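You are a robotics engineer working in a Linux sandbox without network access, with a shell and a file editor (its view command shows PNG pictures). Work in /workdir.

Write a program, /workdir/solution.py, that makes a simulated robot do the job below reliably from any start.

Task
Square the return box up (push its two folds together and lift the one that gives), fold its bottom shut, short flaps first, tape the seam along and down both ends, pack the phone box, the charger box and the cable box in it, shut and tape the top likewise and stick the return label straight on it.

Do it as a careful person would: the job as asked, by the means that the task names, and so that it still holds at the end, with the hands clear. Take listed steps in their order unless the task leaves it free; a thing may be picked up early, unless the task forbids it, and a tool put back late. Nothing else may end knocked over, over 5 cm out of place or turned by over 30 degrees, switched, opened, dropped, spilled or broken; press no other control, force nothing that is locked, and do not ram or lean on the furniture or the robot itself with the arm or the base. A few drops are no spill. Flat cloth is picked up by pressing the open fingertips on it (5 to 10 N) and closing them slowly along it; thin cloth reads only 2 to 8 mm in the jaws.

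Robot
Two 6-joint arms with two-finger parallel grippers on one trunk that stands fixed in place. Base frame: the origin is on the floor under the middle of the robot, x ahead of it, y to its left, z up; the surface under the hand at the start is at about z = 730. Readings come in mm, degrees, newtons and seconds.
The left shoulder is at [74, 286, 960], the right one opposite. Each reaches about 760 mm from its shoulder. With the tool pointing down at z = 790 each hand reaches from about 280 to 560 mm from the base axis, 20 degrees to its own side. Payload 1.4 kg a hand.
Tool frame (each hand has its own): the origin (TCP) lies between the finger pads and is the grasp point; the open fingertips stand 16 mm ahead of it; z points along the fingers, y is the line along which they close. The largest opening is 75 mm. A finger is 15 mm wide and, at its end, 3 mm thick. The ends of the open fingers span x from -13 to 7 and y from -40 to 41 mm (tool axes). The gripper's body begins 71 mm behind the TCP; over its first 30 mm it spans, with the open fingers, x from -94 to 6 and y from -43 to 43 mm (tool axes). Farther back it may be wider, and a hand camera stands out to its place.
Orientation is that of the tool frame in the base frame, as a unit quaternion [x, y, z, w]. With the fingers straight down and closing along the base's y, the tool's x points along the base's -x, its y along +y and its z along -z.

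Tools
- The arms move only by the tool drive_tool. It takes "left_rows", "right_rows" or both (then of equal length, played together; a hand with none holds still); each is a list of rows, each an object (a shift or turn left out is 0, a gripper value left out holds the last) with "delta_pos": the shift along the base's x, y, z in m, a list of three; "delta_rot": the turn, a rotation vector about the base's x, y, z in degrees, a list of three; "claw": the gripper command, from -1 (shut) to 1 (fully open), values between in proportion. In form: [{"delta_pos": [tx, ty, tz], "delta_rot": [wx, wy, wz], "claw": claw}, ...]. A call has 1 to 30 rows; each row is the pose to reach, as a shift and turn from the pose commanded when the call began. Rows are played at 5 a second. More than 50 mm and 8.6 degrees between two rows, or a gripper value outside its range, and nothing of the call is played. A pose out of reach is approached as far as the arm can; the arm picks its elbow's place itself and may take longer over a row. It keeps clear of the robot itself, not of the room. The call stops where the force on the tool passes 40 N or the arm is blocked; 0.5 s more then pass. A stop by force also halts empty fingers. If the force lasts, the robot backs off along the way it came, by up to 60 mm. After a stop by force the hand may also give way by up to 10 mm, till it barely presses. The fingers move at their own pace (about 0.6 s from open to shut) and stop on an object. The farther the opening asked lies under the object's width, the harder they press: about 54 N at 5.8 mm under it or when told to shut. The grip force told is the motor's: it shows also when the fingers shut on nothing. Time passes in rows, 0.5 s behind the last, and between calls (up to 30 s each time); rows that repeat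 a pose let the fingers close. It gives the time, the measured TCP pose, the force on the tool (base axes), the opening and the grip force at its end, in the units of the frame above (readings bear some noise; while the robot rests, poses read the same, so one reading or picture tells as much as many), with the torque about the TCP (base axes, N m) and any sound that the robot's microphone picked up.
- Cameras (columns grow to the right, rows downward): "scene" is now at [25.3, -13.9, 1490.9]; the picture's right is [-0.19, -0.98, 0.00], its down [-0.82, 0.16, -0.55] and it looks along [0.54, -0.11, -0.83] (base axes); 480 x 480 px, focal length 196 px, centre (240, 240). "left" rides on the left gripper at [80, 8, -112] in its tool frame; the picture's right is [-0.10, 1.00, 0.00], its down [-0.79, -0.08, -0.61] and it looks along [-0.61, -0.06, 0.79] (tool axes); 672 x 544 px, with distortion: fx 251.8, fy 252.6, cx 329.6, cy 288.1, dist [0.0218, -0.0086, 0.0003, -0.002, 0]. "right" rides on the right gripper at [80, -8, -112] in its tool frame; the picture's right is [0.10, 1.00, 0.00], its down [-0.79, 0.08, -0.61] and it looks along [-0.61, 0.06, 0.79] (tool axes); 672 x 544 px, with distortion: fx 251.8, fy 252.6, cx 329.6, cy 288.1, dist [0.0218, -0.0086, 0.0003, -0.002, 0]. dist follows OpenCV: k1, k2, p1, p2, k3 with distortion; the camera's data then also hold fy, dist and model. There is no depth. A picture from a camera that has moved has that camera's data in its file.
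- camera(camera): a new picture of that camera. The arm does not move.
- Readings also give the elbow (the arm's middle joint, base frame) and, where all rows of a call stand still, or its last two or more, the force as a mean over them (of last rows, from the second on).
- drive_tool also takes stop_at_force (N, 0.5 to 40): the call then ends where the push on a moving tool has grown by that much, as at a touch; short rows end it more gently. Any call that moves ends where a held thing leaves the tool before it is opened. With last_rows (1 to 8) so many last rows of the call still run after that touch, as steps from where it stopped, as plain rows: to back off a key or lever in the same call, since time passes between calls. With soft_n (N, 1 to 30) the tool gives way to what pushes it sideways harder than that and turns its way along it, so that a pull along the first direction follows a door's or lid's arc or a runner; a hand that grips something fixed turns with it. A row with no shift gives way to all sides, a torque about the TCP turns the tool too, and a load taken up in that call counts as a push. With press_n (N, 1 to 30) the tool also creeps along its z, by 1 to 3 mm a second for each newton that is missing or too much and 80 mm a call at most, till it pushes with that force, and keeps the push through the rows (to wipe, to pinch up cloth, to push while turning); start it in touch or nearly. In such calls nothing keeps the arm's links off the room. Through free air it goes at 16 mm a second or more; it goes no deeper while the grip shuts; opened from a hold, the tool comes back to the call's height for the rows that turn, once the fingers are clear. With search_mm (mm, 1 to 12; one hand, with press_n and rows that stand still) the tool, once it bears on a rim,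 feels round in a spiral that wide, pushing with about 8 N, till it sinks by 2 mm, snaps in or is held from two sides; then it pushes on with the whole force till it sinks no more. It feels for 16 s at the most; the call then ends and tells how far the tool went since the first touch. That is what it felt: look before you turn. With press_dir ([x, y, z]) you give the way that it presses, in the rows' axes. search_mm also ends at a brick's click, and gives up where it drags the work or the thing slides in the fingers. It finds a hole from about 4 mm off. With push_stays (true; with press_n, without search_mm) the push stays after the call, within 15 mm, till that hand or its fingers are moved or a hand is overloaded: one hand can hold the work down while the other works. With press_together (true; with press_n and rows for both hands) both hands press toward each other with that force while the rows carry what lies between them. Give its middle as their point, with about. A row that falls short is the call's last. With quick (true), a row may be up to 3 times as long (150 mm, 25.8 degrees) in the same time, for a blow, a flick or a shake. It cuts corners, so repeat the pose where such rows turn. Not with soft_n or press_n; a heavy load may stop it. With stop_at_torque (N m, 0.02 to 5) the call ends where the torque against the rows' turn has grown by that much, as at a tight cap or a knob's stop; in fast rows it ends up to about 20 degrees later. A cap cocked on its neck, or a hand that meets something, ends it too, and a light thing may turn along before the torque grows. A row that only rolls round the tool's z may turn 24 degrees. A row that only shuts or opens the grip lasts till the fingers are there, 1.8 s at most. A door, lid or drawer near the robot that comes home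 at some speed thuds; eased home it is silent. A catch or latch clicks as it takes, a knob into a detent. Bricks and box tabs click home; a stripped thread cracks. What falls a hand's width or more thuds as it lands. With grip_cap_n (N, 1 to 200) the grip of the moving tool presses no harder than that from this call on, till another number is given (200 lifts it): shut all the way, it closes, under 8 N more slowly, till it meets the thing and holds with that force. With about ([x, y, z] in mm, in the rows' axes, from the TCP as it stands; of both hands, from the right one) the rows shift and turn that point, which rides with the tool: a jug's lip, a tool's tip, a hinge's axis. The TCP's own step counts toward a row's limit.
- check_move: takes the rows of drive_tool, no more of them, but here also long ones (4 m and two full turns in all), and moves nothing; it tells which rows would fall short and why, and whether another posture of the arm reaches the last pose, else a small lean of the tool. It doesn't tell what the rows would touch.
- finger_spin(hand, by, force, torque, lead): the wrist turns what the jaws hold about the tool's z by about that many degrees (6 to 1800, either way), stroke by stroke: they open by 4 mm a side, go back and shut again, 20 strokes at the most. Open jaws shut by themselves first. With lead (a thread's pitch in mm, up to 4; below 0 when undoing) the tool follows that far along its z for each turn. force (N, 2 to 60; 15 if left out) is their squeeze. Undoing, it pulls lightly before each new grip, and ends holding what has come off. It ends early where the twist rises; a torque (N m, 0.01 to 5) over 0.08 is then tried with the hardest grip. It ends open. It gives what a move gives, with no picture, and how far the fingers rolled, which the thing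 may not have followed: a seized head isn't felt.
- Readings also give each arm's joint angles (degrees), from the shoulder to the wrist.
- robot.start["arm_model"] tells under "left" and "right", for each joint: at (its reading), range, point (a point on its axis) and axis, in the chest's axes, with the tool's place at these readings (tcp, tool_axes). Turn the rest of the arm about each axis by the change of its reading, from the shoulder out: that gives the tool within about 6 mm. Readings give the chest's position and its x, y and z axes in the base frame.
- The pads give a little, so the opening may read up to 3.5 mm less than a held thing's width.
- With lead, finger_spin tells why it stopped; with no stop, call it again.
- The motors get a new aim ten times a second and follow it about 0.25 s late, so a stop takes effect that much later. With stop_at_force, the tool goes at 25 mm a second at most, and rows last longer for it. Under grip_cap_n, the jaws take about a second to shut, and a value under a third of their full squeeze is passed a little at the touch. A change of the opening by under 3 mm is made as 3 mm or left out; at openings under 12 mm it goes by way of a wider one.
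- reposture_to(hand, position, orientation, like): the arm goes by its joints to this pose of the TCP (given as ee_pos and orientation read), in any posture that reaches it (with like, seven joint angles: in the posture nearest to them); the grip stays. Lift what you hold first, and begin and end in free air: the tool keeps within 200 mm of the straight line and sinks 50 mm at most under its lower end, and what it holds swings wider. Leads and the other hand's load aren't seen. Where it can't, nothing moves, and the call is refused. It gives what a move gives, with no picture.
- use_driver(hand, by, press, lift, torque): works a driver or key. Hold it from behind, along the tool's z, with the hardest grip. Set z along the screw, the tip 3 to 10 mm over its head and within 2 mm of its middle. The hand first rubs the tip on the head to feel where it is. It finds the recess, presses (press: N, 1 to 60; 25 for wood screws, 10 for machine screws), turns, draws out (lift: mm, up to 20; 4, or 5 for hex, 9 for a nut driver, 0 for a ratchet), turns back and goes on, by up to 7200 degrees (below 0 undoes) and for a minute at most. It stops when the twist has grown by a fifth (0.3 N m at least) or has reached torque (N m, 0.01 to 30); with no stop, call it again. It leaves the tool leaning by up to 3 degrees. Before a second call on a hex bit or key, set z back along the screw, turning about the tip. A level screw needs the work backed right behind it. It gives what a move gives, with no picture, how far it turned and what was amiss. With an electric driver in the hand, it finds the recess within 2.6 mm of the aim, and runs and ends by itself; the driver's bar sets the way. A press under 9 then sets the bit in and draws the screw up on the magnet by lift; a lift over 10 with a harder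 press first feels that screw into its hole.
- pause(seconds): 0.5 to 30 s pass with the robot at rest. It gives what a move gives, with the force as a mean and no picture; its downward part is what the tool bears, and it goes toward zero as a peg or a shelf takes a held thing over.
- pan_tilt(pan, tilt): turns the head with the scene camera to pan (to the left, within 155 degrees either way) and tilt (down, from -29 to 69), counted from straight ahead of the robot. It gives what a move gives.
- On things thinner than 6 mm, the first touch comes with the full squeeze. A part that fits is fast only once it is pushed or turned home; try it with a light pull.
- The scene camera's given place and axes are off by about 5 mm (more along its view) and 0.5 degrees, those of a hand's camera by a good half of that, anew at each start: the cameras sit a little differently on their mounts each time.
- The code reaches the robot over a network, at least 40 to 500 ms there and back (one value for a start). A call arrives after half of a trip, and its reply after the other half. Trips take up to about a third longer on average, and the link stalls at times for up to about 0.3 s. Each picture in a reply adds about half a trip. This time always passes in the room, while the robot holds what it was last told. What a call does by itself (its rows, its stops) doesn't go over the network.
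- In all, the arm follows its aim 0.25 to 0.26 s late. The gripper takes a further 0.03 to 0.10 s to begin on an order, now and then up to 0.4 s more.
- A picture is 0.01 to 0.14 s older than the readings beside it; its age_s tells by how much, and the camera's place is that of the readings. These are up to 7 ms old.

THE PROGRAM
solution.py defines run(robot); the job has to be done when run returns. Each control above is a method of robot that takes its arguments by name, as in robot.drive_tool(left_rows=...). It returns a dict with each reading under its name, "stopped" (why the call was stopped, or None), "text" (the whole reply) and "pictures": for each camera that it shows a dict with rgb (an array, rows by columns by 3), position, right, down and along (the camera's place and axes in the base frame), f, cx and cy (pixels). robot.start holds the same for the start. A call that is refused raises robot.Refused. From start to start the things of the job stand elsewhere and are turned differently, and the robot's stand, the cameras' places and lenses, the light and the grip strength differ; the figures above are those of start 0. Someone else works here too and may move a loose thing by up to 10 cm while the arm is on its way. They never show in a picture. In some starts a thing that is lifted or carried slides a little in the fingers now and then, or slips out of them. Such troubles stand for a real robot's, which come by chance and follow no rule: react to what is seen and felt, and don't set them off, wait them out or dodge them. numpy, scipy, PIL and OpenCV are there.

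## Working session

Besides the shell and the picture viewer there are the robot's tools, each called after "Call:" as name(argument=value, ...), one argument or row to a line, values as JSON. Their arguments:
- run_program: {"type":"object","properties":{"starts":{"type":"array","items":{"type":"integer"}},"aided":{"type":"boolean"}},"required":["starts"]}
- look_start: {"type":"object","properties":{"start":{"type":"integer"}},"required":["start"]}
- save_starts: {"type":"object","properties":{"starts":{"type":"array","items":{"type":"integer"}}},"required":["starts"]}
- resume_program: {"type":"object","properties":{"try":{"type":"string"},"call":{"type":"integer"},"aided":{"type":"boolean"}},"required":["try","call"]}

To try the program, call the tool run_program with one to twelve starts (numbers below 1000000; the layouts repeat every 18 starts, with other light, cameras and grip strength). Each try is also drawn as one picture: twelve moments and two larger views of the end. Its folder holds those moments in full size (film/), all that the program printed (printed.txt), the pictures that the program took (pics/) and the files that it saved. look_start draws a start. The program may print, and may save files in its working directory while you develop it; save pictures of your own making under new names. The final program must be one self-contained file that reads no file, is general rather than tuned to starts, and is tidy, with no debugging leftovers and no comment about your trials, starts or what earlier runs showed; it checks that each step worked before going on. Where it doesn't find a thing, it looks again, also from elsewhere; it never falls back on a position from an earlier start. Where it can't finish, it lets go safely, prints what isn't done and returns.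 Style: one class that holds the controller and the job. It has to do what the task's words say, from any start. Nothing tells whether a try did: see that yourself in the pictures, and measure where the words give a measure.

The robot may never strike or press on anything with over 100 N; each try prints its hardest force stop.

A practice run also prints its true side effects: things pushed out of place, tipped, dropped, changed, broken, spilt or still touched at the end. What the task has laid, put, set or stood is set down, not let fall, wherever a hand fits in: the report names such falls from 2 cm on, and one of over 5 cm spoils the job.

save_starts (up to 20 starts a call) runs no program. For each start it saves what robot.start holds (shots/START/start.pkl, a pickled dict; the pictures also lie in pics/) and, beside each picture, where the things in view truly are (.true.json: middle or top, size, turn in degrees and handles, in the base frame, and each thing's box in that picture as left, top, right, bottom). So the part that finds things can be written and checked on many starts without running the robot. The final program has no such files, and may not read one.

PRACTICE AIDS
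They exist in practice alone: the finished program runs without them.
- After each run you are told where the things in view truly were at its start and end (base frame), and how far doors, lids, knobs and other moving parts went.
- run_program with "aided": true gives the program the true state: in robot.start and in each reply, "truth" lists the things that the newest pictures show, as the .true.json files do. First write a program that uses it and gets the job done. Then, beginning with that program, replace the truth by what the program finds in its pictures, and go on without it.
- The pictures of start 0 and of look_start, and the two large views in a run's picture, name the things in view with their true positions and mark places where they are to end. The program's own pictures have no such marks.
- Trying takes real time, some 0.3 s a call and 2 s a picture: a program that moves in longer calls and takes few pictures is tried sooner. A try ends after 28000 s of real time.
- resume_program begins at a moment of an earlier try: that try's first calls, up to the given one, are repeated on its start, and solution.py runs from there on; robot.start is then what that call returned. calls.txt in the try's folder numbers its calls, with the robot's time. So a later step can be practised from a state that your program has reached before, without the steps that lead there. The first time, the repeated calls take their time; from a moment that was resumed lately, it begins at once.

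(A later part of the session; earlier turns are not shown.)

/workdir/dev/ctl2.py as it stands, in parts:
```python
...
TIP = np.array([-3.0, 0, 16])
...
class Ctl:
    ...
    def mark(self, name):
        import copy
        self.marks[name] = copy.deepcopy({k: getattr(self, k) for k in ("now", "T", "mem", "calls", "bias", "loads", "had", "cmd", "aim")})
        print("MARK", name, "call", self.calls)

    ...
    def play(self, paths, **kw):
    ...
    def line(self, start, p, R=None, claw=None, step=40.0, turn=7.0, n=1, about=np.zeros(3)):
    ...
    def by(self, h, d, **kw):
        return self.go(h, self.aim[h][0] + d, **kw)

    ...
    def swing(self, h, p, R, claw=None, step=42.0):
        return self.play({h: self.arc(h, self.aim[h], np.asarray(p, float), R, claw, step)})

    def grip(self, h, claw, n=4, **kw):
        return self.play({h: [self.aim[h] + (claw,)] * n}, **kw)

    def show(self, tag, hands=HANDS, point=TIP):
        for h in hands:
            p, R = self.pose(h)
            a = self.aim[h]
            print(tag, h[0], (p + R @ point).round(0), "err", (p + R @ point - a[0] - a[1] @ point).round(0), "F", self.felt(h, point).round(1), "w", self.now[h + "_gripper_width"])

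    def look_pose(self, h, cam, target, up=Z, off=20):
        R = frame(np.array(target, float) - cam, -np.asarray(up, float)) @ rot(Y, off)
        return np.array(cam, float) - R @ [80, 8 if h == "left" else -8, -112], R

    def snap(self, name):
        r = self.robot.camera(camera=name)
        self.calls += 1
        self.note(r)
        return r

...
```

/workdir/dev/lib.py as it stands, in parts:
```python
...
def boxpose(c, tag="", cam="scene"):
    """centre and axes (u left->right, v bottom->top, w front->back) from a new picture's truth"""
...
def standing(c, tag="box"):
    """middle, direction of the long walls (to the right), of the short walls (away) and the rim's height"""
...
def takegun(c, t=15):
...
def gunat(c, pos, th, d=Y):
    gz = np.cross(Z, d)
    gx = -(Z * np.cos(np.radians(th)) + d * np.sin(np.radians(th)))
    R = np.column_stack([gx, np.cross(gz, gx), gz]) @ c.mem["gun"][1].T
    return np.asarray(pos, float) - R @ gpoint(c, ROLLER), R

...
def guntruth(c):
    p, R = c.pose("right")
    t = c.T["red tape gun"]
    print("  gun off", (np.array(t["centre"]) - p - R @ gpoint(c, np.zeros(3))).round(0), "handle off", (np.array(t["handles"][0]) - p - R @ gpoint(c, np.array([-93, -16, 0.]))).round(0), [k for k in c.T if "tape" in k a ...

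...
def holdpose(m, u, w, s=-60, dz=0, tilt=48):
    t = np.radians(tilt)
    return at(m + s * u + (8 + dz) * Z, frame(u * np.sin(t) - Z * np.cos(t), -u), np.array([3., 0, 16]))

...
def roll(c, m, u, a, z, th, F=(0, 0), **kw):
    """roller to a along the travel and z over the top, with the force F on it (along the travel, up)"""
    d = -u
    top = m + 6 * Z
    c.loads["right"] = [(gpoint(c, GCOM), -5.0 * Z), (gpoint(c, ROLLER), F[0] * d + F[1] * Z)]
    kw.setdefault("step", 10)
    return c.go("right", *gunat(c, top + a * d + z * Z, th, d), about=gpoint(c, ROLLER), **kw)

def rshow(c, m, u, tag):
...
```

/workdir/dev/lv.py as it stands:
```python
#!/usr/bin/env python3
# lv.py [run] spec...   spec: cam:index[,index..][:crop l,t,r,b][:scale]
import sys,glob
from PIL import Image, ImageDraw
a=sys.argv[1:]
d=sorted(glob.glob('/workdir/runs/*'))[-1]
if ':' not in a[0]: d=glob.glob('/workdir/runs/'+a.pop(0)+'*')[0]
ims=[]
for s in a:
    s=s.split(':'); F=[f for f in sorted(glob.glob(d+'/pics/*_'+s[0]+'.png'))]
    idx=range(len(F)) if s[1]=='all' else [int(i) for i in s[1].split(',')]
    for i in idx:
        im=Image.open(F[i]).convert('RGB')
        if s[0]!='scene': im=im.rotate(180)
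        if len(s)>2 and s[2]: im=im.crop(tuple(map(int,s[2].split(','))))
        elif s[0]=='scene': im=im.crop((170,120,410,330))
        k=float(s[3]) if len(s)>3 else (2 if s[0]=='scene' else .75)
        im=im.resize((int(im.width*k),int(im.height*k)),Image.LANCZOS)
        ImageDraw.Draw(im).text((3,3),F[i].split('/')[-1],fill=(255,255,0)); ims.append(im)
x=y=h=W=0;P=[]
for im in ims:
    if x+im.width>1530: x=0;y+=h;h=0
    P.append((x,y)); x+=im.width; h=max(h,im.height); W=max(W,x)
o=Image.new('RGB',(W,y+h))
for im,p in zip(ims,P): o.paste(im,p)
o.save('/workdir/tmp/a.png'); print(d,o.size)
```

Call:
resume_program(
  try="040_start7",
  call=186,
  aided=true,
)

```text
start 7: the program ran to its end; ended at 423 s after 16 calls; force stops 0; side effects: wc carton back bottom is still touched; wc carton front bottom is still touched; picture: runs/041_start7/film.png
truly, at the start (base frame, mm): return box middle [505.0, -211.0, 732.0], turned -106.0 degrees; phone box middle [645.0, 193.0, 745.0], turned 156.0 degrees; return box inside top [467.0, -199.0, 803.0], turned -106.0 degrees; charger box middle [359.0, 53.0, 747.0], turned -37.0 degrees; cable box middle [525.0, 16.0, 743.0], turned -146.0 degrees; return label middle [647.0, 22.0, 805.0], turned -92.0 degrees; return box front bottom flap middle [427.0, -188.0, 732.0], turned to 0.0 degrees (shut 90.0, open 0.0); return box left bottom flap middle [438.0, -165.0, 738.0], turned to 0.0 degrees (shut 90.0, open 0.0); return box back bottom flap middle [388.0, -322.0, 741.0], turned to 0.0 degrees (shut 90.0, open 0.0); return box left wall middle [512.0, -187.0, 738.0], turned to 2.0 degrees (shut 90.0, open 0.0); return box back wall middle [466.0, -345.0, 741.0], turned to 178.0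 degrees (shut 90.0, open 0.0); return box left top flap middle [587.0, -209.0, 738.0], turned to 0.0 degrees (shut 90.0, open 0.0); return box front top flap middle [583.0, -234.0, 732.0], turned to 0.0 degrees (shut 90.0, open 0.0); return box back top flap middle [544.0, -368.0, 741.0], turned to 0.0 degrees (shut 90.0, open 0.0); label feeder middle [673.0, 21.0, 767.0], turned -92.0 degrees
truly, at the end (base frame, mm): return box middle [342.0, -168.0, 846.0], turned -88.0 degrees; return box inside top [413.0, -165.0, 886.0], turned -88.0 degrees; charger box middle [302.0, 298.0, 747.0], turned 0.0 degrees; cable box middle [503.0, 304.0, 743.0], turned 89.0 degrees; return box left bottom flap middle [411.0, -104.0, 889.0], turned to 89.0 degrees (shut 90.0, open 0.0); return box back bottom flap middle [450.0, -163.0, 900.0], turned to 77.8 degrees (shut 90.0, open 0.0); return box left wall middle [410.0, -68.0, 846.0], turned to 89.9 degrees (shut 90.0, open 0.0); return box front bottom flap middle [377.0, -166.0, 898.0], turned to 80.5 degrees (shut 90.0, open 0.0); return box right bottom flap middle [416.0, -226.0, 889.0], turned to 89.0 degrees (shut 90.0, open 0.0); return box back wall middle [485.0, -162.0, 846.0], turned to 90.1 degrees (shut 90.0, open 0.0); return box left top flap middle [410.0, -68.0, 769.0], turned to 0.0 degrees (shut 90.0, open 0.0); return box right wall middle [418.0, -262.0, 846.0], turned to 89.9 degrees (shut 90.0, open 0.0); return box front top flap middle [343.0, -168.0, 765.0], turned to 1.4 degrees (shut 90.0, open 0.0); red tape gun middle [401.0, -486.0, 759.0], turned 52.0 degrees; box leaflet middle [776.0, -274.0, 863.0], turned -89.0 degrees
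truly, parts that move: return box front bottom flap turns from 90 (shut) to 0 (open) degrees: 0 at the start, -1.3 to 90.3 on the way, 80.5 at the end; return box left bottom flap turns from 90 (shut) to 0 (open) degrees: 0 at the start, 0 to 94.3 on the way, 89 at the end; return box back bottom flap turns from 90 (shut) to 0 (open) degrees: 0 at the start, -2 to 89.9 on the way, 77.8 at the end; return box left wall turns from 90 (shut) to 0 (open) degrees: 2 at the start, 2 to 91 on the way, 89.9 at the end; return box back wall turns from 90 (shut) to 0 (open) degrees: 178 at the start, 89 to 178 on the way, 90.1 at the end; return box left top flap turns from 90 (shut) to 0 (open) degrees: 0 at the start, 0 to 0 on the way, 0 at the end; return box front top flap turns from 90 (shut) to 0 (open) degrees: 0 at the start, 0 to 2.8 on the way, 1.4 at the end; return box back top flap turns from 90 (shut) to 0 (open) degrees: 0 at the start, 0 to 2.1 on the way, 0.7 at the end
box #187 [ 414. -165.  846.] u az -88 el 0 v [-0. -0. -1.] walls 90 90 90 bot lrfb 89 89 78 73 top 0 0 1 ?
near a -147 z -147 side -18 th -32 F [-12.5  23.1  -4.2] w 0.0
touch a -123 z -150 side -17 th -33 F [-15.3  27.   -1.2] w 0.0
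press a -83 z -140 side 5 th -39 F [-25.8  30.7   3.9] w 0.0
 #192 [ 414. -165.  846.] u az -88 el 0 v [ 0.  0. -1.] walls 90 90 90 bot lrfb 89 89 80 78 top 0 0 ? ?
up a -80 z -117 side 9 th -40 F [-25.6  29.8   3.6] w 0.0
up a -78 z -90 side 9 th -40 F [-24.5  28.9   3.1] w 0.0
 #195 [ 414. -165.  846.] u az -88 el -0 v [-0.  0. -1.] walls 90 90 90 bot lrfb 89 89 80 78 top 0 ? 1 ?
corner a -88 z -90 side 1 th -32 F [ -6.9  19.1 -11.3] w 0.0
corner a -109 z -99 side -9 th -17 F [ 19.  -29.4 -53.2] w 0.0
top a -56 z -105 side -1 th -4 F [ 23.1 -98.8 -96.4] w 0.0
 #199 [ 414. -165.  846.] u az -88 el 0 v [-0. -0. -1.] walls 90 90 90 bot lrfb 89 89 80 78 top 0 0 1 ?
top a -4 z -102 side 1 th 6 F [  4.9 -78.1 -79.9] w 0.0
 #201 [ 414. -165.  846.] u az -88 el 0 v [-0. -0. -1.] walls 90 90 90 bot lrfb 89 89 80 78 top 0 0 1 ?
  gun off [ -14. -281. -177.] handle off [ -56. -391. -268.] []
MARK half call 202
```

```bash
cd /workdir/runs; sed -n '174,192p' 040_start7/calls.txt | cut -c1-200; echo; sed -n '174,192p' 041_start7/calls.txt | cut -c1-200; head -3 041_start7/calls.txt; ls 041_start7/film; ../dev/lv.py scene:0,1 left:0 right:0
```

```text
174 380.1 s camera
175 382.5 s drive_tool
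176 384.3 s drive_tool
177 386.7 s drive_tool
178 387.0 s camera
179 387.4 s camera
180 391.5 s drive_tool
181 393.1 s drive_tool
182 395.0 s drive_tool
183 397.8 s drive_tool
184 402.4 s drive_tool
185 402.7 s camera
186 403.1 s camera

174 380.1 s camera
175 382.5 s drive_tool
176 384.3 s drive_tool
177 386.7 s drive_tool
178 387.0 s camera
179 387.4 s camera
180 391.5 s drive_tool
181 393.1 s drive_tool
182 395.0 s drive_tool
183 397.2 s drive_tool
184 401.8 s drive_tool
185 402.1 s camera
186 402.5 s camera
187 402.9 s camera
188 404.2 s drive_tool
189 406.0 s drive_tool
190 407.7 s drive_tool
191 409.7 s drive_tool
192 410.0 s camera
1 1.7 s drive_tool
2 5.1 s drive_tool
3 6.4 s drive_tool
00_327s.png
01_347s.png
02_366s.png
03_366s.png
04_387s.png
05_403s.png
06_410s.png
07_413s.png
08_419s.png
09_419s.png
10_422s.png
11_423s.pngTraceback (most recent call last):
  File "/workdir/runs/../dev/lv.py", line 13, in <module>
    im=Image.open(F[i]).convert('RGB')
                  ~^^^
IndexError: list index out of range
```

View /workdir/runs/041_start7/film.png

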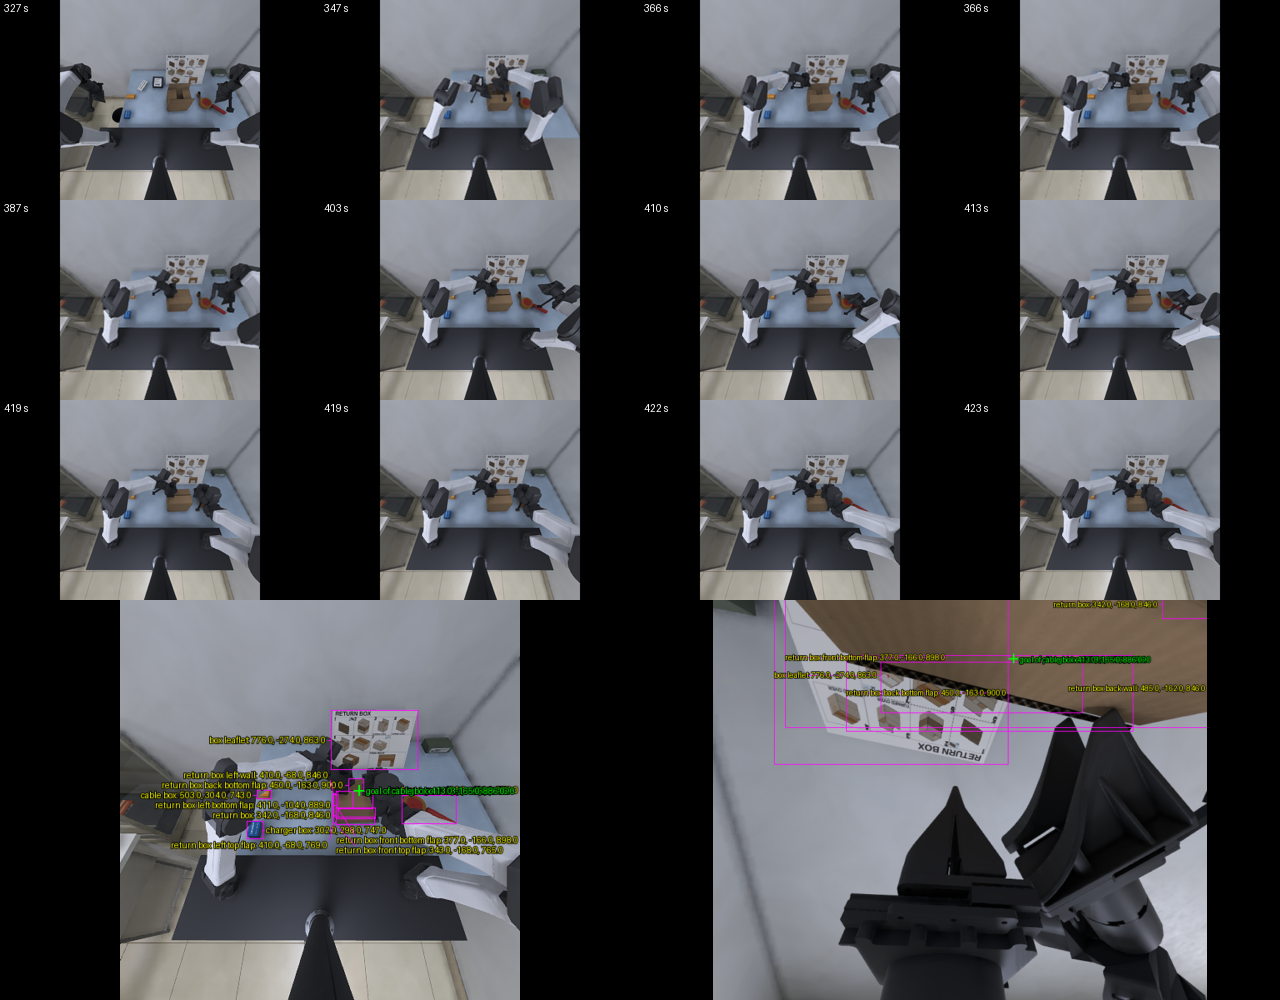

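```bash
cd /workdir/dev; cat > e23.py <<'E'

START, RESUME = 7, ("040_start7", "creased")

def go(c, robot):
    m, u, w = standing(c)
    takegun(c)
    if c.now["right_gripper_width"] < 10 and type(robot).__name__ != "Fake": return
    c.swing("right", *gunat(c, m + 190 * u + 60 * Z, -30, -u))
    c.swing("left", *holdpose(m, u, w, dz=75), 1)
    c.go("left", *holdpose(m, u, w, dz=35), step=10)
    c.loads["left"] = [(TIP, 14 * Z)]
    P = c.line(c.aim["left"], *holdpose(m, u, w), n=8)
    c.play({"left": [p[:2] + (1 - i / 7,) for i, p in enumerate(P)]}); c.show("hold", ["left"])
    m, u, w = standing(c); guntruth(c)
    c.mark("ready")
    roll(c, m, u, -135, -55, -35, step=25); rshow(c, m, u, "near")
    roll(c, m, u, -114, -55, -35, step=5); rshow(c, m, u, "touch")
    roll(c, m, u, -112, -55, -35, (-4, 0), n=6); rshow(c, m, u, "press"); boxpose(c)
    roll(c, m, u, -112, -30, -35, (-4, 0)); rshow(c, m, u, "up")
    roll(c, m, u, -112, -4, -35, (-4, 0)); rshow(c, m, u, "up"); boxpose(c)
    roll(c, m, u, -107, 9, -30, (-3, 3), n=3); rshow(c, m, u, "corner")
    roll(c, m, u, -95, 13, -20, (0, 5), n=3); rshow(c, m, u, "corner")
    roll(c, m, u, -50, 13, -5, (0, 5)); rshow(c, m, u, "top"); boxpose(c)
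    roll(c, m, u, 0, 13, 5, (0, 5)); rshow(c, m, u, "top"); boxpose(c)
    c.snap("left"); guntruth(c)
    c.mark("half")
E
./mk e23.py
```

```text
calls 17 OK
```

Call:
resume_program(
  try="040_start7",
  call=174,
  aided=true,
)

```text
start 7: the program ran to its end; ended at 421 s after 24 calls; force stops 0; side effects: wc carton back bottom is still touched; wc carton front bottom is still touched; wc gun is still touched; picture: runs/042_start7/film.png
truly, at the start (base frame, mm): return box middle [505.0, -211.0, 732.0], turned -106.0 degrees; phone box middle [645.0, 193.0, 745.0], turned 156.0 degrees; return box inside top [467.0, -199.0, 803.0], turned -106.0 degrees; charger box middle [359.0, 53.0, 747.0], turned -37.0 degrees; cable box middle [525.0, 16.0, 743.0], turned -146.0 degrees; return label middle [647.0, 22.0, 805.0], turned -92.0 degrees; return box front bottom flap middle [427.0, -188.0, 732.0], turned to 0.0 degrees (shut 90.0, open 0.0); return box left bottom flap middle [438.0, -165.0, 738.0], turned to 0.0 degrees (shut 90.0, open 0.0); return box back bottom flap middle [388.0, -322.0, 741.0], turned to 0.0 degrees (shut 90.0, open 0.0); return box left wall middle [512.0, -187.0, 738.0], turned to 2.0 degrees (shut 90.0, open 0.0); return box back wall middle [466.0, -345.0, 741.0], turned to 178.0 degrees (shut 90.0, open 0.0); return box left top flap middle [587.0, -209.0, 738.0], turned to 0.0 degrees (shut 90.0, open 0.0); return box front top flap middle [583.0, -234.0, 732.0], turned to 0.0 degrees (shut 90.0, open 0.0); return box back top flap middle [544.0, -368.0, 741.0], turned to 0.0 degrees (shut 90.0, open 0.0); label feeder middle [673.0, 21.0, 767.0], turned -92.0 degrees
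truly, at the end (base frame, mm): return box middle [327.0, -135.0, 850.0], turned -98.0 degrees; phone box middle [645.0, 193.0, 745.0], turned 156.0 degrees; return box inside top [398.0, -143.0, 889.0], turned -98.0 degrees; charger box middle [302.0, 298.0, 747.0], turned 0.0 degrees; cable box middle [503.0, 304.0, 743.0], turned 89.0 degrees; return label middle [647.0, 22.0, 805.0], turned -92.0 degrees; return box left bottom flap middle [407.0, -83.0, 889.0], turned to 90.0 degrees (shut 90.0, open 0.0); return box back bottom flap middle [434.0, -148.0, 895.0], turned to 89.5 degrees (shut 90.0, open 0.0); return box front bottom flap middle [362.0, -138.0, 895.0], turned to 90.3 degrees (shut 90.0, open 0.0); red tape gun middle [386.0, -256.0, 1017.0], turned -117.0 degrees; return box left wall middle [412.0, -49.0, 846.0], turned to 89.9 degrees (shut 90.0, open 0.0); return box back wall middle [469.0, -155.0, 850.0], turned to 90.1 degrees (shut 90.0, open 0.0); return box right bottom flap middle [390.0, -204.0, 893.0], turned to 90.0 degrees (shut 90.0, open 0.0); return box left top flap middle [411.0, -52.0, 769.0], turned to 0.0 degrees (shut 90.0, open 0.0); return box right wall middle [384.0, -241.0, 853.0], turned to 89.9 degrees (shut 90.0, open 0.0); return box front top flap middle [327.0, -138.0, 768.0], turned to 1.3 degrees (shut 90.0, open 0.0)
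truly, parts that move: return box front bottom flap turns from 90 (shut) to 0 (open) degrees: 0 at the start, -1.3 to 90.3 on the way, 90.3 at the end; return box left bottom flap turns from 90 (shut) to 0 (open) degrees: 0 at the start, 0 to 94.3 on the way, 90 at the end; return box back bottom flap turns from 90 (shut) to 0 (open) degrees: 0 at the start, -2 to 90.2 on the way, 89.5 at the end; return box left wall turns from 90 (shut) to 0 (open) degrees: 2 at the start, 2 to 91 on the way, 89.9 at the end; return box back wall turns from 90 (shut) to 0 (open) degrees: 178 at the start, 89 to 178 on the way, 90.1 at the end; return box left top flap turns from 90 (shut) to 0 (open) degrees: 0 at the start, 0 to 0 on the way, 0 at the end; return box front top flap turns from 90 (shut) to 0 (open) degrees: 0 at the start, 0 to 2.8 on the way, 1.3 at the end; return box back top flap turns from 90 (shut) to 0 (open) degrees: 0 at the start, 0 to 2.1 on the way, 1 at the end
box #175 [ 413. -165.  846.] u az -87 el -0 v [-0.  0. -1.] walls 90 90 90 bot lrfb 86 86 42 43 top 0 ? 2 1
hold l [ 412. -106.  902.] err [1. 3. 1.] F [-0.3  1.6 14.5] w 37.5
box #184 [ 414. -165.  846.] u az -88 el -0 v [-0.  0. -1.] walls 90 90 ? bot lrfb 90 90 90 90 top 0 ? 1 1
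  gun off [-5. -1. -1.] handle off [-7. -1. -1.] []
MARK ready call 184
near a -137 z -50 side -2 th -35 F [-1.6  2.3  1.7] w 21.9
touch a -117 z -52 side -3 th -35 F [-1.7  2.1  1.7] w 21.9
press a -110 z -49 side -2 th -35 F [-5.4  2.6  1.5] w 21.9
 #188 [ 414. -165.  846.] u az -88 el -0 v [-0.  0. -1.] walls 90 90 ? bot lrfb 90 90 90 90 top 0 ? 1 1
heard rip
up a -109 z -28 side 0 th -35 F [-5.4  2.7  1.3] w 21.9
up a -108 z -3 side 1 th -36 F [-4.5  1.6  0.4] w 21.9
 #191 [ 414. -163.  848.] u az -87 el 1 v [ 0.   -0.02 -1.  ] walls 90 90 ? bot lrfb 90 90 90 90 top 0 ? 1 1
heard rip
corner a -102 z 7 side 3 th -31 F [-3.6  4.6  1. ] w 21.9
corner a -113 z -13 side 12 th -18 F [-1.5  2.3  0.7] w 21.9
top a -101 z -26 side 33 th 3 F [-4.1  0.8 -0.2] w 21.9
 #195 [ 405. -158.  846.] u az -93 el 0 v [ 0. -0. -1.] walls 90 90 90 bot lrfb 90 90 90 90 top 0 ? ? 1
heard snap
top a -84 z -24 side 47 th 17 F [-6.  -0.5 -1. ] w 21.9
 #197 [ 398. -145.  850.] u az -98 el 2 v [-0.   -0.04 -1.  ] walls ? 90 90 bot lrfb 90 90 90 90 top 0 ? 1 1
  gun off [-7.  0. -0.] handle off [-7.  2. -0.] []
MARK half call 198
```

```bash
cd /workdir/dev; ./lv.py scene:-4,-3,-2,-1:210,140,370,260:3 left:-1:150,100,520,400:1.3
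```

```text
/workdir/runs/042_start7 (1440, 750)
```

View /workdir/tmp/a.png

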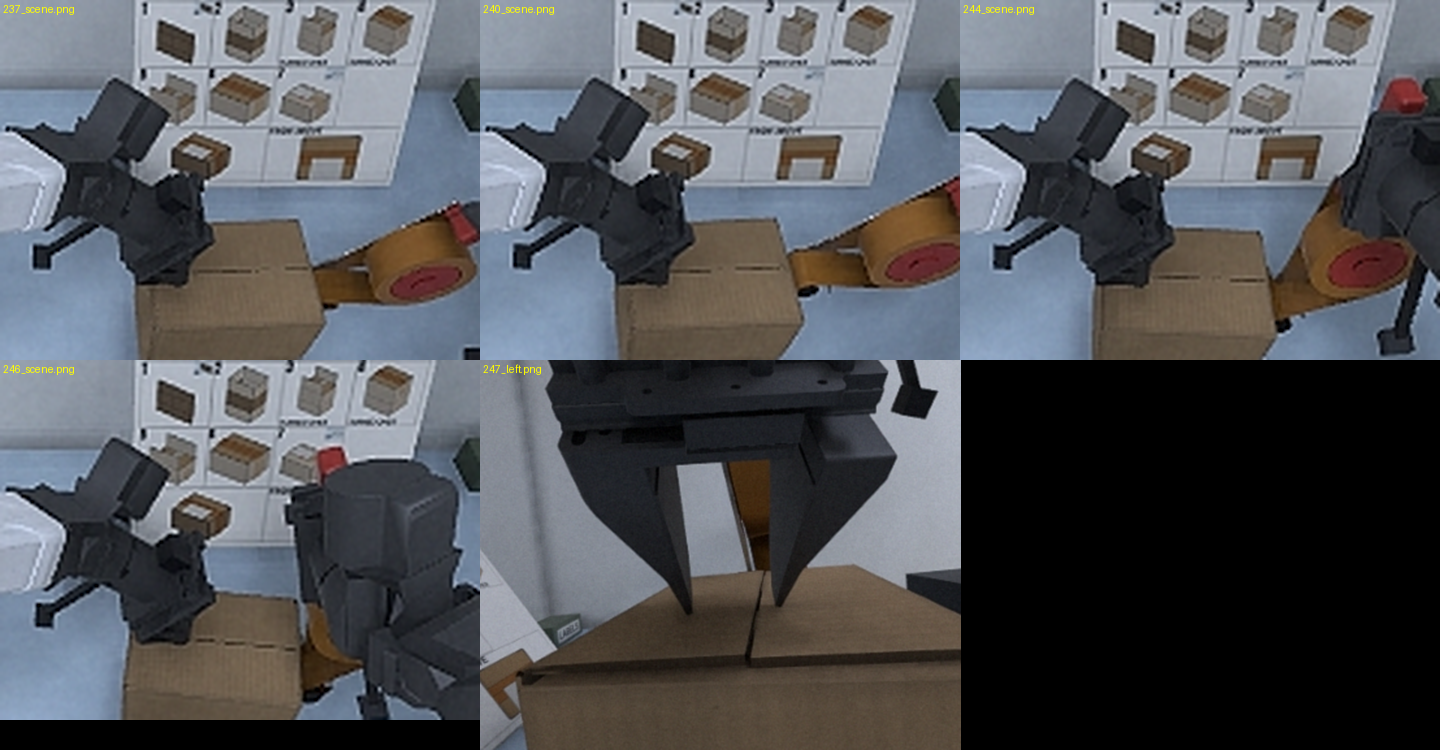

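```bash
cd /workdir/dev; cat > e24.py <<'E'

START, RESUME = 7, ("042_start7", "ready")

def go(c, robot):
    if robot.start["right_gripper_width"] < 10 and type(robot).__name__ != "Fake": return
    m, u, w = standing(c)
    c.loads["left"] = [(TIP, 18 * Z)]; c.grip("left", None, 2)
    roll(c, m, u, -135, -55, -35, step=25); rshow(c, m, u, "near")
    roll(c, m, u, -113, -57, -35, step=5); rshow(c, m, u, "touch")
    roll(c, m, u, -112, -57, -35, (-2, 0), n=6); rshow(c, m, u, "press")
    roll(c, m, u, -112, -30, -35, (-2, -2)); rshow(c, m, u, "up")
    roll(c, m, u, -112, 0, -35, (-2, -2)); rshow(c, m, u, "up"); boxpose(c)
    roll(c, m, u, -106, 15, -30, (-2, -2), n=3); rshow(c, m, u, "corner")
    roll(c, m, u, -85, 16, -25, (-3, 0), n=3); rshow(c, m, u, "corner"); boxpose(c)
    roll(c, m, u, -75, 13, -20, (-3, 5), n=3); rshow(c, m, u, "down")
    roll(c, m, u, -40, 13, -10, (-3, 6)); rshow(c, m, u, "top"); boxpose(c)
    roll(c, m, u, 5, 13, -5, (-3, 8)); rshow(c, m, u, "top"); boxpose(c)
    c.snap("left"); guntruth(c)
    c.mark("half")
    c.loads["left"] = []
    c.grip("left", None, 3)
    c.by("left", -30 * u + 30 * Z); c.by("left", -120 * u + 20 * Z); boxpose(c, "let go"); c.snap("left")
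    for a in (30, 55, 80):
        roll(c, m, u, a, 13, 0, (-3, 10)); rshow(c, m, u, "top")
    boxpose(c); c.snap("left")
    c.mark("end")
E
./mk e24.py
```

```text
calls 17 OK
```

Call:
resume_program(
  try="042_start7",
  call=184,
  aided=true,
)

```text
start 7: the program ran to its end; ended at 434 s after 27 calls; force stops 0; side effects: wc gun is still touched; picture: runs/043_start7/film.png
truly, at the start (base frame, mm): return box middle [505.0, -211.0, 732.0], turned -106.0 degrees; phone box middle [645.0, 193.0, 745.0], turned 156.0 degrees; return box inside top [467.0, -199.0, 803.0], turned -106.0 degrees; charger box middle [359.0, 53.0, 747.0], turned -37.0 degrees; cable box middle [525.0, 16.0, 743.0], turned -146.0 degrees; return label middle [647.0, 22.0, 805.0], turned -92.0 degrees; return box front bottom flap middle [427.0, -188.0, 732.0], turned to 0.0 degrees (shut 90.0, open 0.0); return box left bottom flap middle [438.0, -165.0, 738.0], turned to 0.0 degrees (shut 90.0, open 0.0); return box back bottom flap middle [388.0, -322.0, 741.0], turned to 0.0 degrees (shut 90.0, open 0.0); return box left wall middle [512.0, -187.0, 738.0], turned to 2.0 degrees (shut 90.0, open 0.0); return box back wall middle [466.0, -345.0, 741.0], turned to 178.0 degrees (shut 90.0, open 0.0); return box left top flap middle [587.0, -209.0, 738.0], turned to 0.0 degrees (shut 90.0, open 0.0); return box front top flap middle [583.0, -234.0, 732.0], turned to 0.0 degrees (shut 90.0, open 0.0); return box back top flap middle [544.0, -368.0, 741.0], turned to 0.0 degrees (shut 90.0, open 0.0); label feeder middle [673.0, 21.0, 767.0], turned -92.0 degrees
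truly, at the end (base frame, mm): return box middle [342.0, -145.0, 862.0], turned -87.0 degrees; phone box middle [645.0, 193.0, 745.0], turned 156.0 degrees; return box inside top [413.0, -134.0, 901.0], turned -87.0 degrees; charger box middle [302.0, 298.0, 747.0], turned 0.0 degrees; cable box middle [503.0, 304.0, 743.0], turned 89.0 degrees; return label middle [647.0, 22.0, 805.0], turned -92.0 degrees; red tape gun middle [405.0, -105.0, 1038.0], turned 82.0 degrees; return box left bottom flap middle [411.0, -74.0, 891.0], turned to 90.0 degrees (shut 90.0, open 0.0); return box left wall middle [410.0, -46.0, 843.0], turned to 89.9 degrees (shut 90.0, open 0.0); return box front bottom flap middle [377.0, -134.0, 906.0], turned to 90.3 degrees (shut 90.0, open 0.0); return box back bottom flap middle [449.0, -131.0, 906.0], turned to 90.2 degrees (shut 90.0, open 0.0); return box left top flap middle [410.0, -61.0, 767.0], turned to 0.0 degrees (shut 90.0, open 0.0); return box back wall middle [485.0, -138.0, 862.0], turned to 90.1 degrees (shut 90.0, open 0.0); return box back top flap middle [485.0, -154.0, 782.0], turned to 1.6 degrees (shut 90.0, open 0.0); return box front top flap middle [343.0, -160.0, 782.0], turned to 0.7 degrees (shut 90.0, open 0.0); label feeder middle [673.0, 21.0, 767.0], turned -92.0 degrees
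truly, parts that move: return box front bottom flap turns from 90 (shut) to 0 (open) degrees: 0 at the start, 0 to 90.4 on the way, 90.3 at the end; return box left bottom flap turns from 90 (shut) to 0 (open) degrees: 0 at the start, 0 to 90 on the way, 90 at the end; return box back bottom flap turns from 90 (shut) to 0 (open) degrees: 0 at the start, 0 to 90.3 on the way, 90.2 at the end; return box left wall turns from 90 (shut) to 0 (open) degrees: 2 at the start, 2 to 90 on the way, 89.9 at the end; return box back wall turns from 90 (shut) to 0 (open) degrees: 178 at the start, 90 to 178 on the way, 90.1 at the end; return box left top flap turns from 90 (shut) to 0 (open) degrees: 0 at the start, 0 to 0 on the way, 0 at the end; return box front top flap turns from 90 (shut) to 0 (open) degrees: 0 at the start, 0 to 1.5 on the way, 0.7 at the end; return box back top flap turns from 90 (shut) to 0 (open) degrees: 0 at the start, 0 to 1.8 on the way, 1.6 at the end
box #185 [ 415. -165.  846.] u az -88 el -0 v [-0.  0. -1.] walls 90 90 ? bot lrfb 90 90 90 90 top 0 ? 1 2
near a -137 z -49 side -3 th -35 F [-1.4  2.   1.5] w 21.9
touch a -114 z -54 side -2 th -35 F [-1.2  1.6  1.3] w 21.9
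press a -112 z -53 side -2 th -35 F [-3.1  1.8  1.1] w 21.9
up a -112 z -21 side -6 th -35 F [-3.4  1.5  0.4] w 21.9
up a -94 z 13 side 4 th -38 F [-0.1  0.  -1.1] w 21.9
 #192 [ 415. -165.  846.] u az -88 el -0 v [-0.  0. -1.] walls 90 90 ? bot lrfb 90 90 90 90 top 0 ? 1 2
corner a -82 z 33 side 3 th -34 F [-0.8  2.2  0.2] w 21.9
corner a -56 z 28 side 9 th -30 F [-1.6  3.5  1.3] w 21.9
 #195 [ 415. -165.  846.] u az -88 el -0 v [-0.  0. -1.] walls 90 90 ? bot lrfb 90 90 90 90 top 0 ? 1 2
down a -47 z 11 side 16 th -24 F [-0.4  4.5 -0.2] w 21.9
heard rip
top a -12 z 11 side 12 th -14 F [-0.4  5.9  0.3] w 21.9
 #198 [ 415. -165.  846.] u az -88 el -0 v [-0.  0. -1.] walls 90 90 ? bot lrfb 90 90 90 90 top 0 ? 1 2
heard rip
top a 31 z 11 side 9 th -9 F [-0.6  8.1  0.8] w 21.9
 #200 [ 415. -165.  846.] u az -88 el -0 v [-0.  0. -1.] walls 90 90 ? bot lrfb 90 90 90 90 top 0 ? 1 2
  gun off [-4.  2.  0.] handle off [-10.   2.   1.] []
MARK half call 201
let go #205 [ 415. -165.  846.] u az -88 el -0 v [ 0.  0. -1.] walls 90 90 90 bot lrfb 90 90 90 90 top 0 ? ? 2
heard rip
top a 59 z 11 side 7 th -4 F [-0.4  8.7  0.3] w 21.9
heard rip
top a 82 z 12 side 6 th -4 F [-0.7  8.6  0.2] w 21.9
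top a 119 z 9 side 10 th -5 F [0.5 7.5 0. ] w 21.9
 #210 [ 414. -141.  862.] u az -88 el 11 v [ 0.01 -0.19 -0.98] walls 90 90 90 bot lrfb 90 90 90 90 top 0 ? ? 2
MARK end call 211
```

```bash
cd /workdir/dev; ./lv.py scene:-5,-4,-3,-2,-1:210,140,370,260:3 left:-2,-1:150,100,520,400:1.2
```

```text
/workdir/runs/043_start7 (1440, 1080)
```

View /workdir/tmp/a.png

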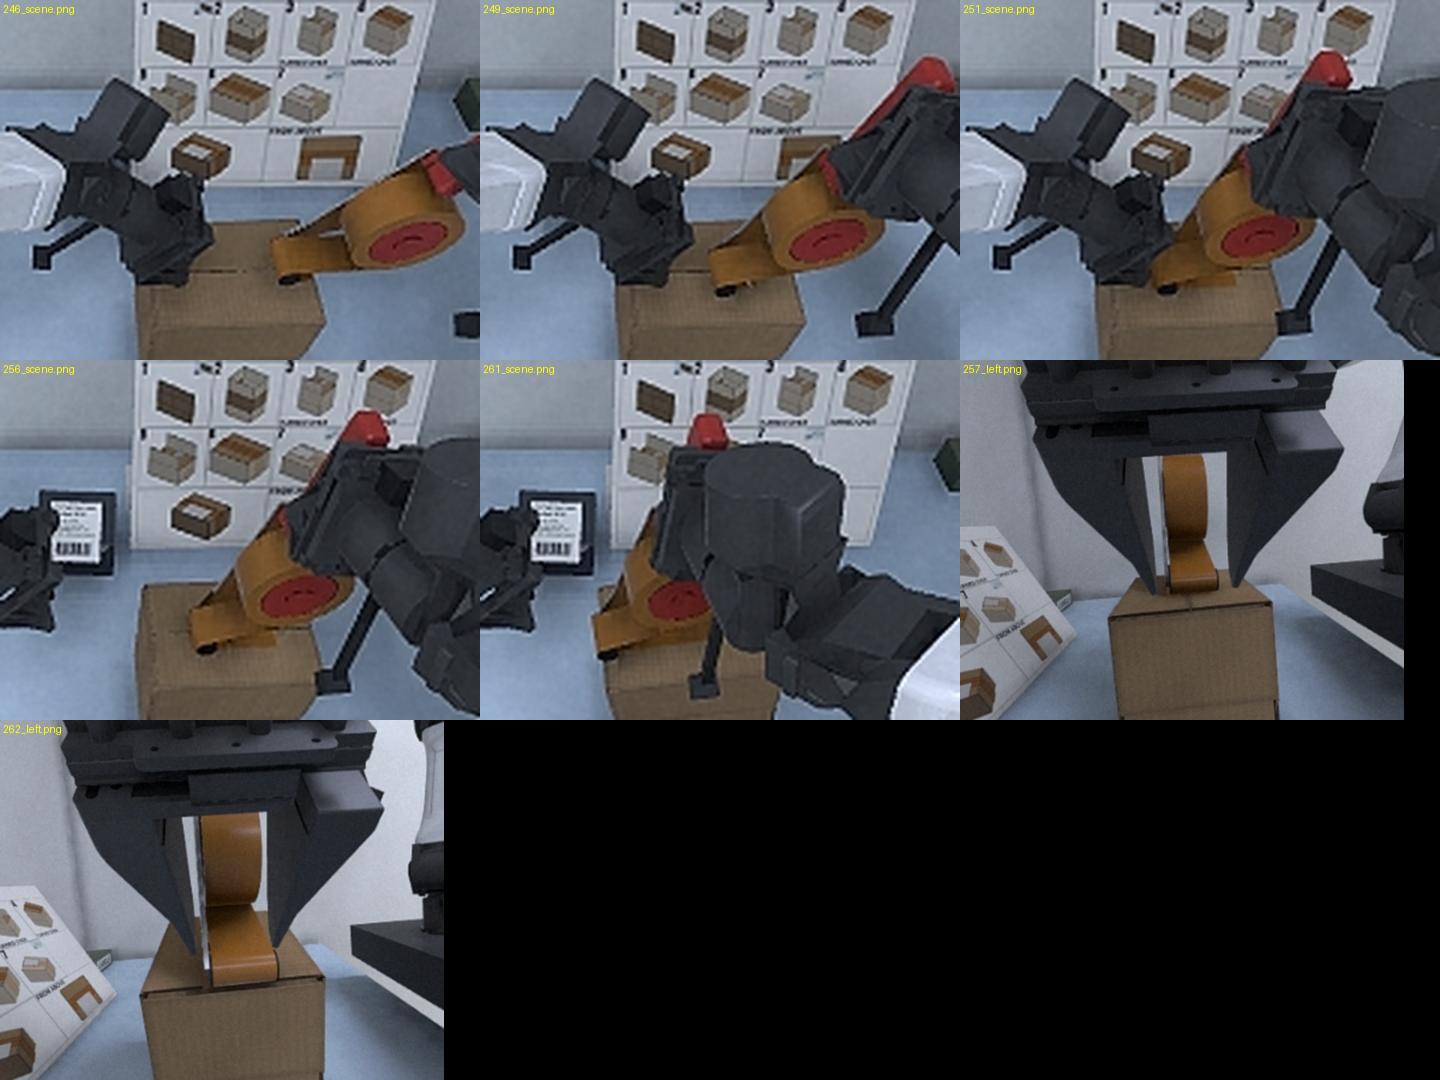

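```bash
cd /workdir/dev; cat > e25.py <<'E'

START, RESUME = 7, ("043_start7", "half")

def go(c, robot):
    if robot.start["right_gripper_width"] < 10 and type(robot).__name__ != "Fake": return
    m, u, w = standing(c)
    c.loads["left"] = []
    c.grip("left", None, 3)
    c.by("left", -30 * u + 30 * Z); c.by("left", -120 * u + 20 * Z)
    c.swing("left", *c.look_pose("left", m + [-90, 290, 0], m + [0, 100, 0], off=15), 1)
    for a in (50, 80):
        roll(c, m, u, a, 13, 0, (0, 6)); rshow(c, m, u, "top")
    roll(c, m, u, 88, 15, 0, (0, 0), n=3); rshow(c, m, u, "edge"); c.snap("left")
    c.mark("edge")
    for a in (120, 155):
        roll(c, m, u, a, 16, 0); rshow(c, m, u, "air"); c.snap("left")
    boxpose(c)
    for th in (-20, -35, -50, -62):
        roll(c, m, u, 155, 16 - th * .45, th, turn=4); rshow(c, m, u, "tilt"); c.snap("left")
    roll(c, m, u, 175, 60, -55); rshow(c, m, u, "pull"); c.snap("left")
    boxpose(c); guntruth(c)
E
./mk e25.py
```

```text
calls 14 OK
```

Call:
resume_program(
  try="043_start7",
  call=201,
  aided=true,
)

```text
start 7: the program ran to its end; ended at 451 s after 25 calls; force stops 0; side effects: wc gun is still touched; picture: runs/044_start7/film.png
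truly, at the start (base frame, mm): return box middle [505.0, -211.0, 732.0], turned -106.0 degrees; phone box middle [645.0, 193.0, 745.0], turned 156.0 degrees; return box inside top [467.0, -199.0, 803.0], turned -106.0 degrees; charger box middle [359.0, 53.0, 747.0], turned -37.0 degrees; cable box middle [525.0, 16.0, 743.0], turned -146.0 degrees; return label middle [647.0, 22.0, 805.0], turned -92.0 degrees; return box front bottom flap middle [427.0, -188.0, 732.0], turned to 0.0 degrees (shut 90.0, open 0.0); return box left bottom flap middle [438.0, -165.0, 738.0], turned to 0.0 degrees (shut 90.0, open 0.0); return box back bottom flap middle [388.0, -322.0, 741.0], turned to 0.0 degrees (shut 90.0, open 0.0); return box left wall middle [512.0, -187.0, 738.0], turned to 2.0 degrees (shut 90.0, open 0.0); return box back wall middle [466.0, -345.0, 741.0], turned to 178.0 degrees (shut 90.0, open 0.0); return box left top flap middle [587.0, -209.0, 738.0], turned to 0.0 degrees (shut 90.0, open 0.0); return box front top flap middle [583.0, -234.0, 732.0], turned to 0.0 degrees (shut 90.0, open 0.0); return box back top flap middle [544.0, -368.0, 741.0], turned to 0.0 degrees (shut 90.0, open 0.0); label feeder middle [673.0, 21.0, 767.0], turned -92.0 degrees
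truly, at the end (base frame, mm): return box middle [343.0, -168.0, 846.0], turned -87.0 degrees; phone box middle [645.0, 193.0, 745.0], turned 156.0 degrees; return box inside top [415.0, -165.0, 886.0], turned -87.0 degrees; charger box middle [302.0, 298.0, 747.0], turned 0.0 degrees; cable box middle [503.0, 304.0, 743.0], turned 89.0 degrees; return label middle [647.0, 22.0, 805.0], turned -92.0 degrees; red tape gun middle [412.0, -132.0, 999.0], turned 89.0 degrees; return box left wall middle [411.0, -68.0, 846.0], turned to 89.9 degrees (shut 90.0, open 0.0); return box left bottom flap middle [412.0, -104.0, 888.0], turned to 90.0 degrees (shut 90.0, open 0.0); return box front bottom flap middle [379.0, -167.0, 892.0], turned to 90.3 degrees (shut 90.0, open 0.0); return box back bottom flap middle [451.0, -164.0, 892.0], turned to 90.2 degrees (shut 90.0, open 0.0); return box right bottom flap middle [418.0, -226.0, 888.0], turned to 90.0 degrees (shut 90.0, open 0.0); return box left top flap middle [411.0, -68.0, 769.0], turned to 0.0 degrees (shut 90.0, open 0.0); return box back wall middle [487.0, -162.0, 846.0], turned to 90.1 degrees (shut 90.0, open 0.0); return box front top flap middle [344.0, -168.0, 765.0], turned to 0.6 degrees (shut 90.0, open 0.0); return box back top flap middle [486.0, -162.0, 765.0], turned to 1.7 degrees (shut 90.0, open 0.0)
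truly, parts that move: return box front bottom flap turns from 90 (shut) to 0 (open) degrees: 0 at the start, 0 to 90.4 on the way, 90.3 at the end; return box left bottom flap turns from 90 (shut) to 0 (open) degrees: 0 at the start, 0 to 90 on the way, 90 at the end; return box back bottom flap turns from 90 (shut) to 0 (open) degrees: 0 at the start, 0 to 90.3 on the way, 90.2 at the end; return box left wall turns from 90 (shut) to 0 (open) degrees: 2 at the start, 2 to 89.9 on the way, 89.9 at the end; return box back wall turns from 90 (shut) to 0 (open) degrees: 178 at the start, 90.1 to 178 on the way, 90.1 at the end; return box left top flap turns from 90 (shut) to 0 (open) degrees: 0 at the start, 0 to 0 on the way, 0 at the end; return box front top flap turns from 90 (shut) to 0 (open) degrees: 0 at the start, 0 to 0.6 on the way, 0.6 at the end; return box back top flap turns from 90 (shut) to 0 (open) degrees: 0 at the start, 0 to 1.8 on the way, 1.7 at the end
box #202 [ 415. -165.  846.] u az -88 el -0 v [-0.  0. -1.] walls 90 90 ? bot lrfb 90 ? 90 90 top 0 ? 1 2
heard rip
top a 46 z 13 side -0 th 0 F [-0.   6.1  0.3] w 21.9
heard rip
top a 74 z 13 side 1 th 1 F [-0.3  6.7  0.7] w 21.9
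edge a 89 z 20 side -5 th -1 F [ 0.2  0.8 -0. ] w 21.9
MARK edge call 210
air a 123 z 23 side -5 th -1 F [0.1 1.5 0.4] w 21.9
air a 157 z 23 side -4 th -1 F [-0.1  2.   0.6] w 21.9
 #215 [ 415. -165.  846.] u az -88 el -0 v [-0.  0. -1.] walls 90 90 ? bot lrfb 90 ? 90 90 top 0 ? 1 2
tilt a 158 z 33 side -6 th -20 F [-0.4  0.9  0. ] w 21.9
tilt a 158 z 40 side -5 th -35 F [-0.6  0.9  0.3] w 21.9
tilt a 157 z 50 side -6 th -50 F [-0.2  0.6 -0.2] w 21.9
heard snap
tilt a 157 z 59 side -6 th -62 F [-0.2  0.8 -0.2] w 21.9
pull a 177 z 69 side -3 th -56 F [-2.5  2.   1.9] w 21.9
 #226 [ 415. -165.  846.] u az -88 el -0 v [-0.  0. -1.] walls 90 90 ? bot lrfb 90 ? 90 90 top 0 ? 1 2
  gun off [-5.  0. -2.] handle off [-9.  0. -0.] []
```

```bash
cd /workdir/dev; ./lv.py left:all:220,130,560,430:1.1
```

```text
/workdir/runs/044_start7 (1496, 990)
```

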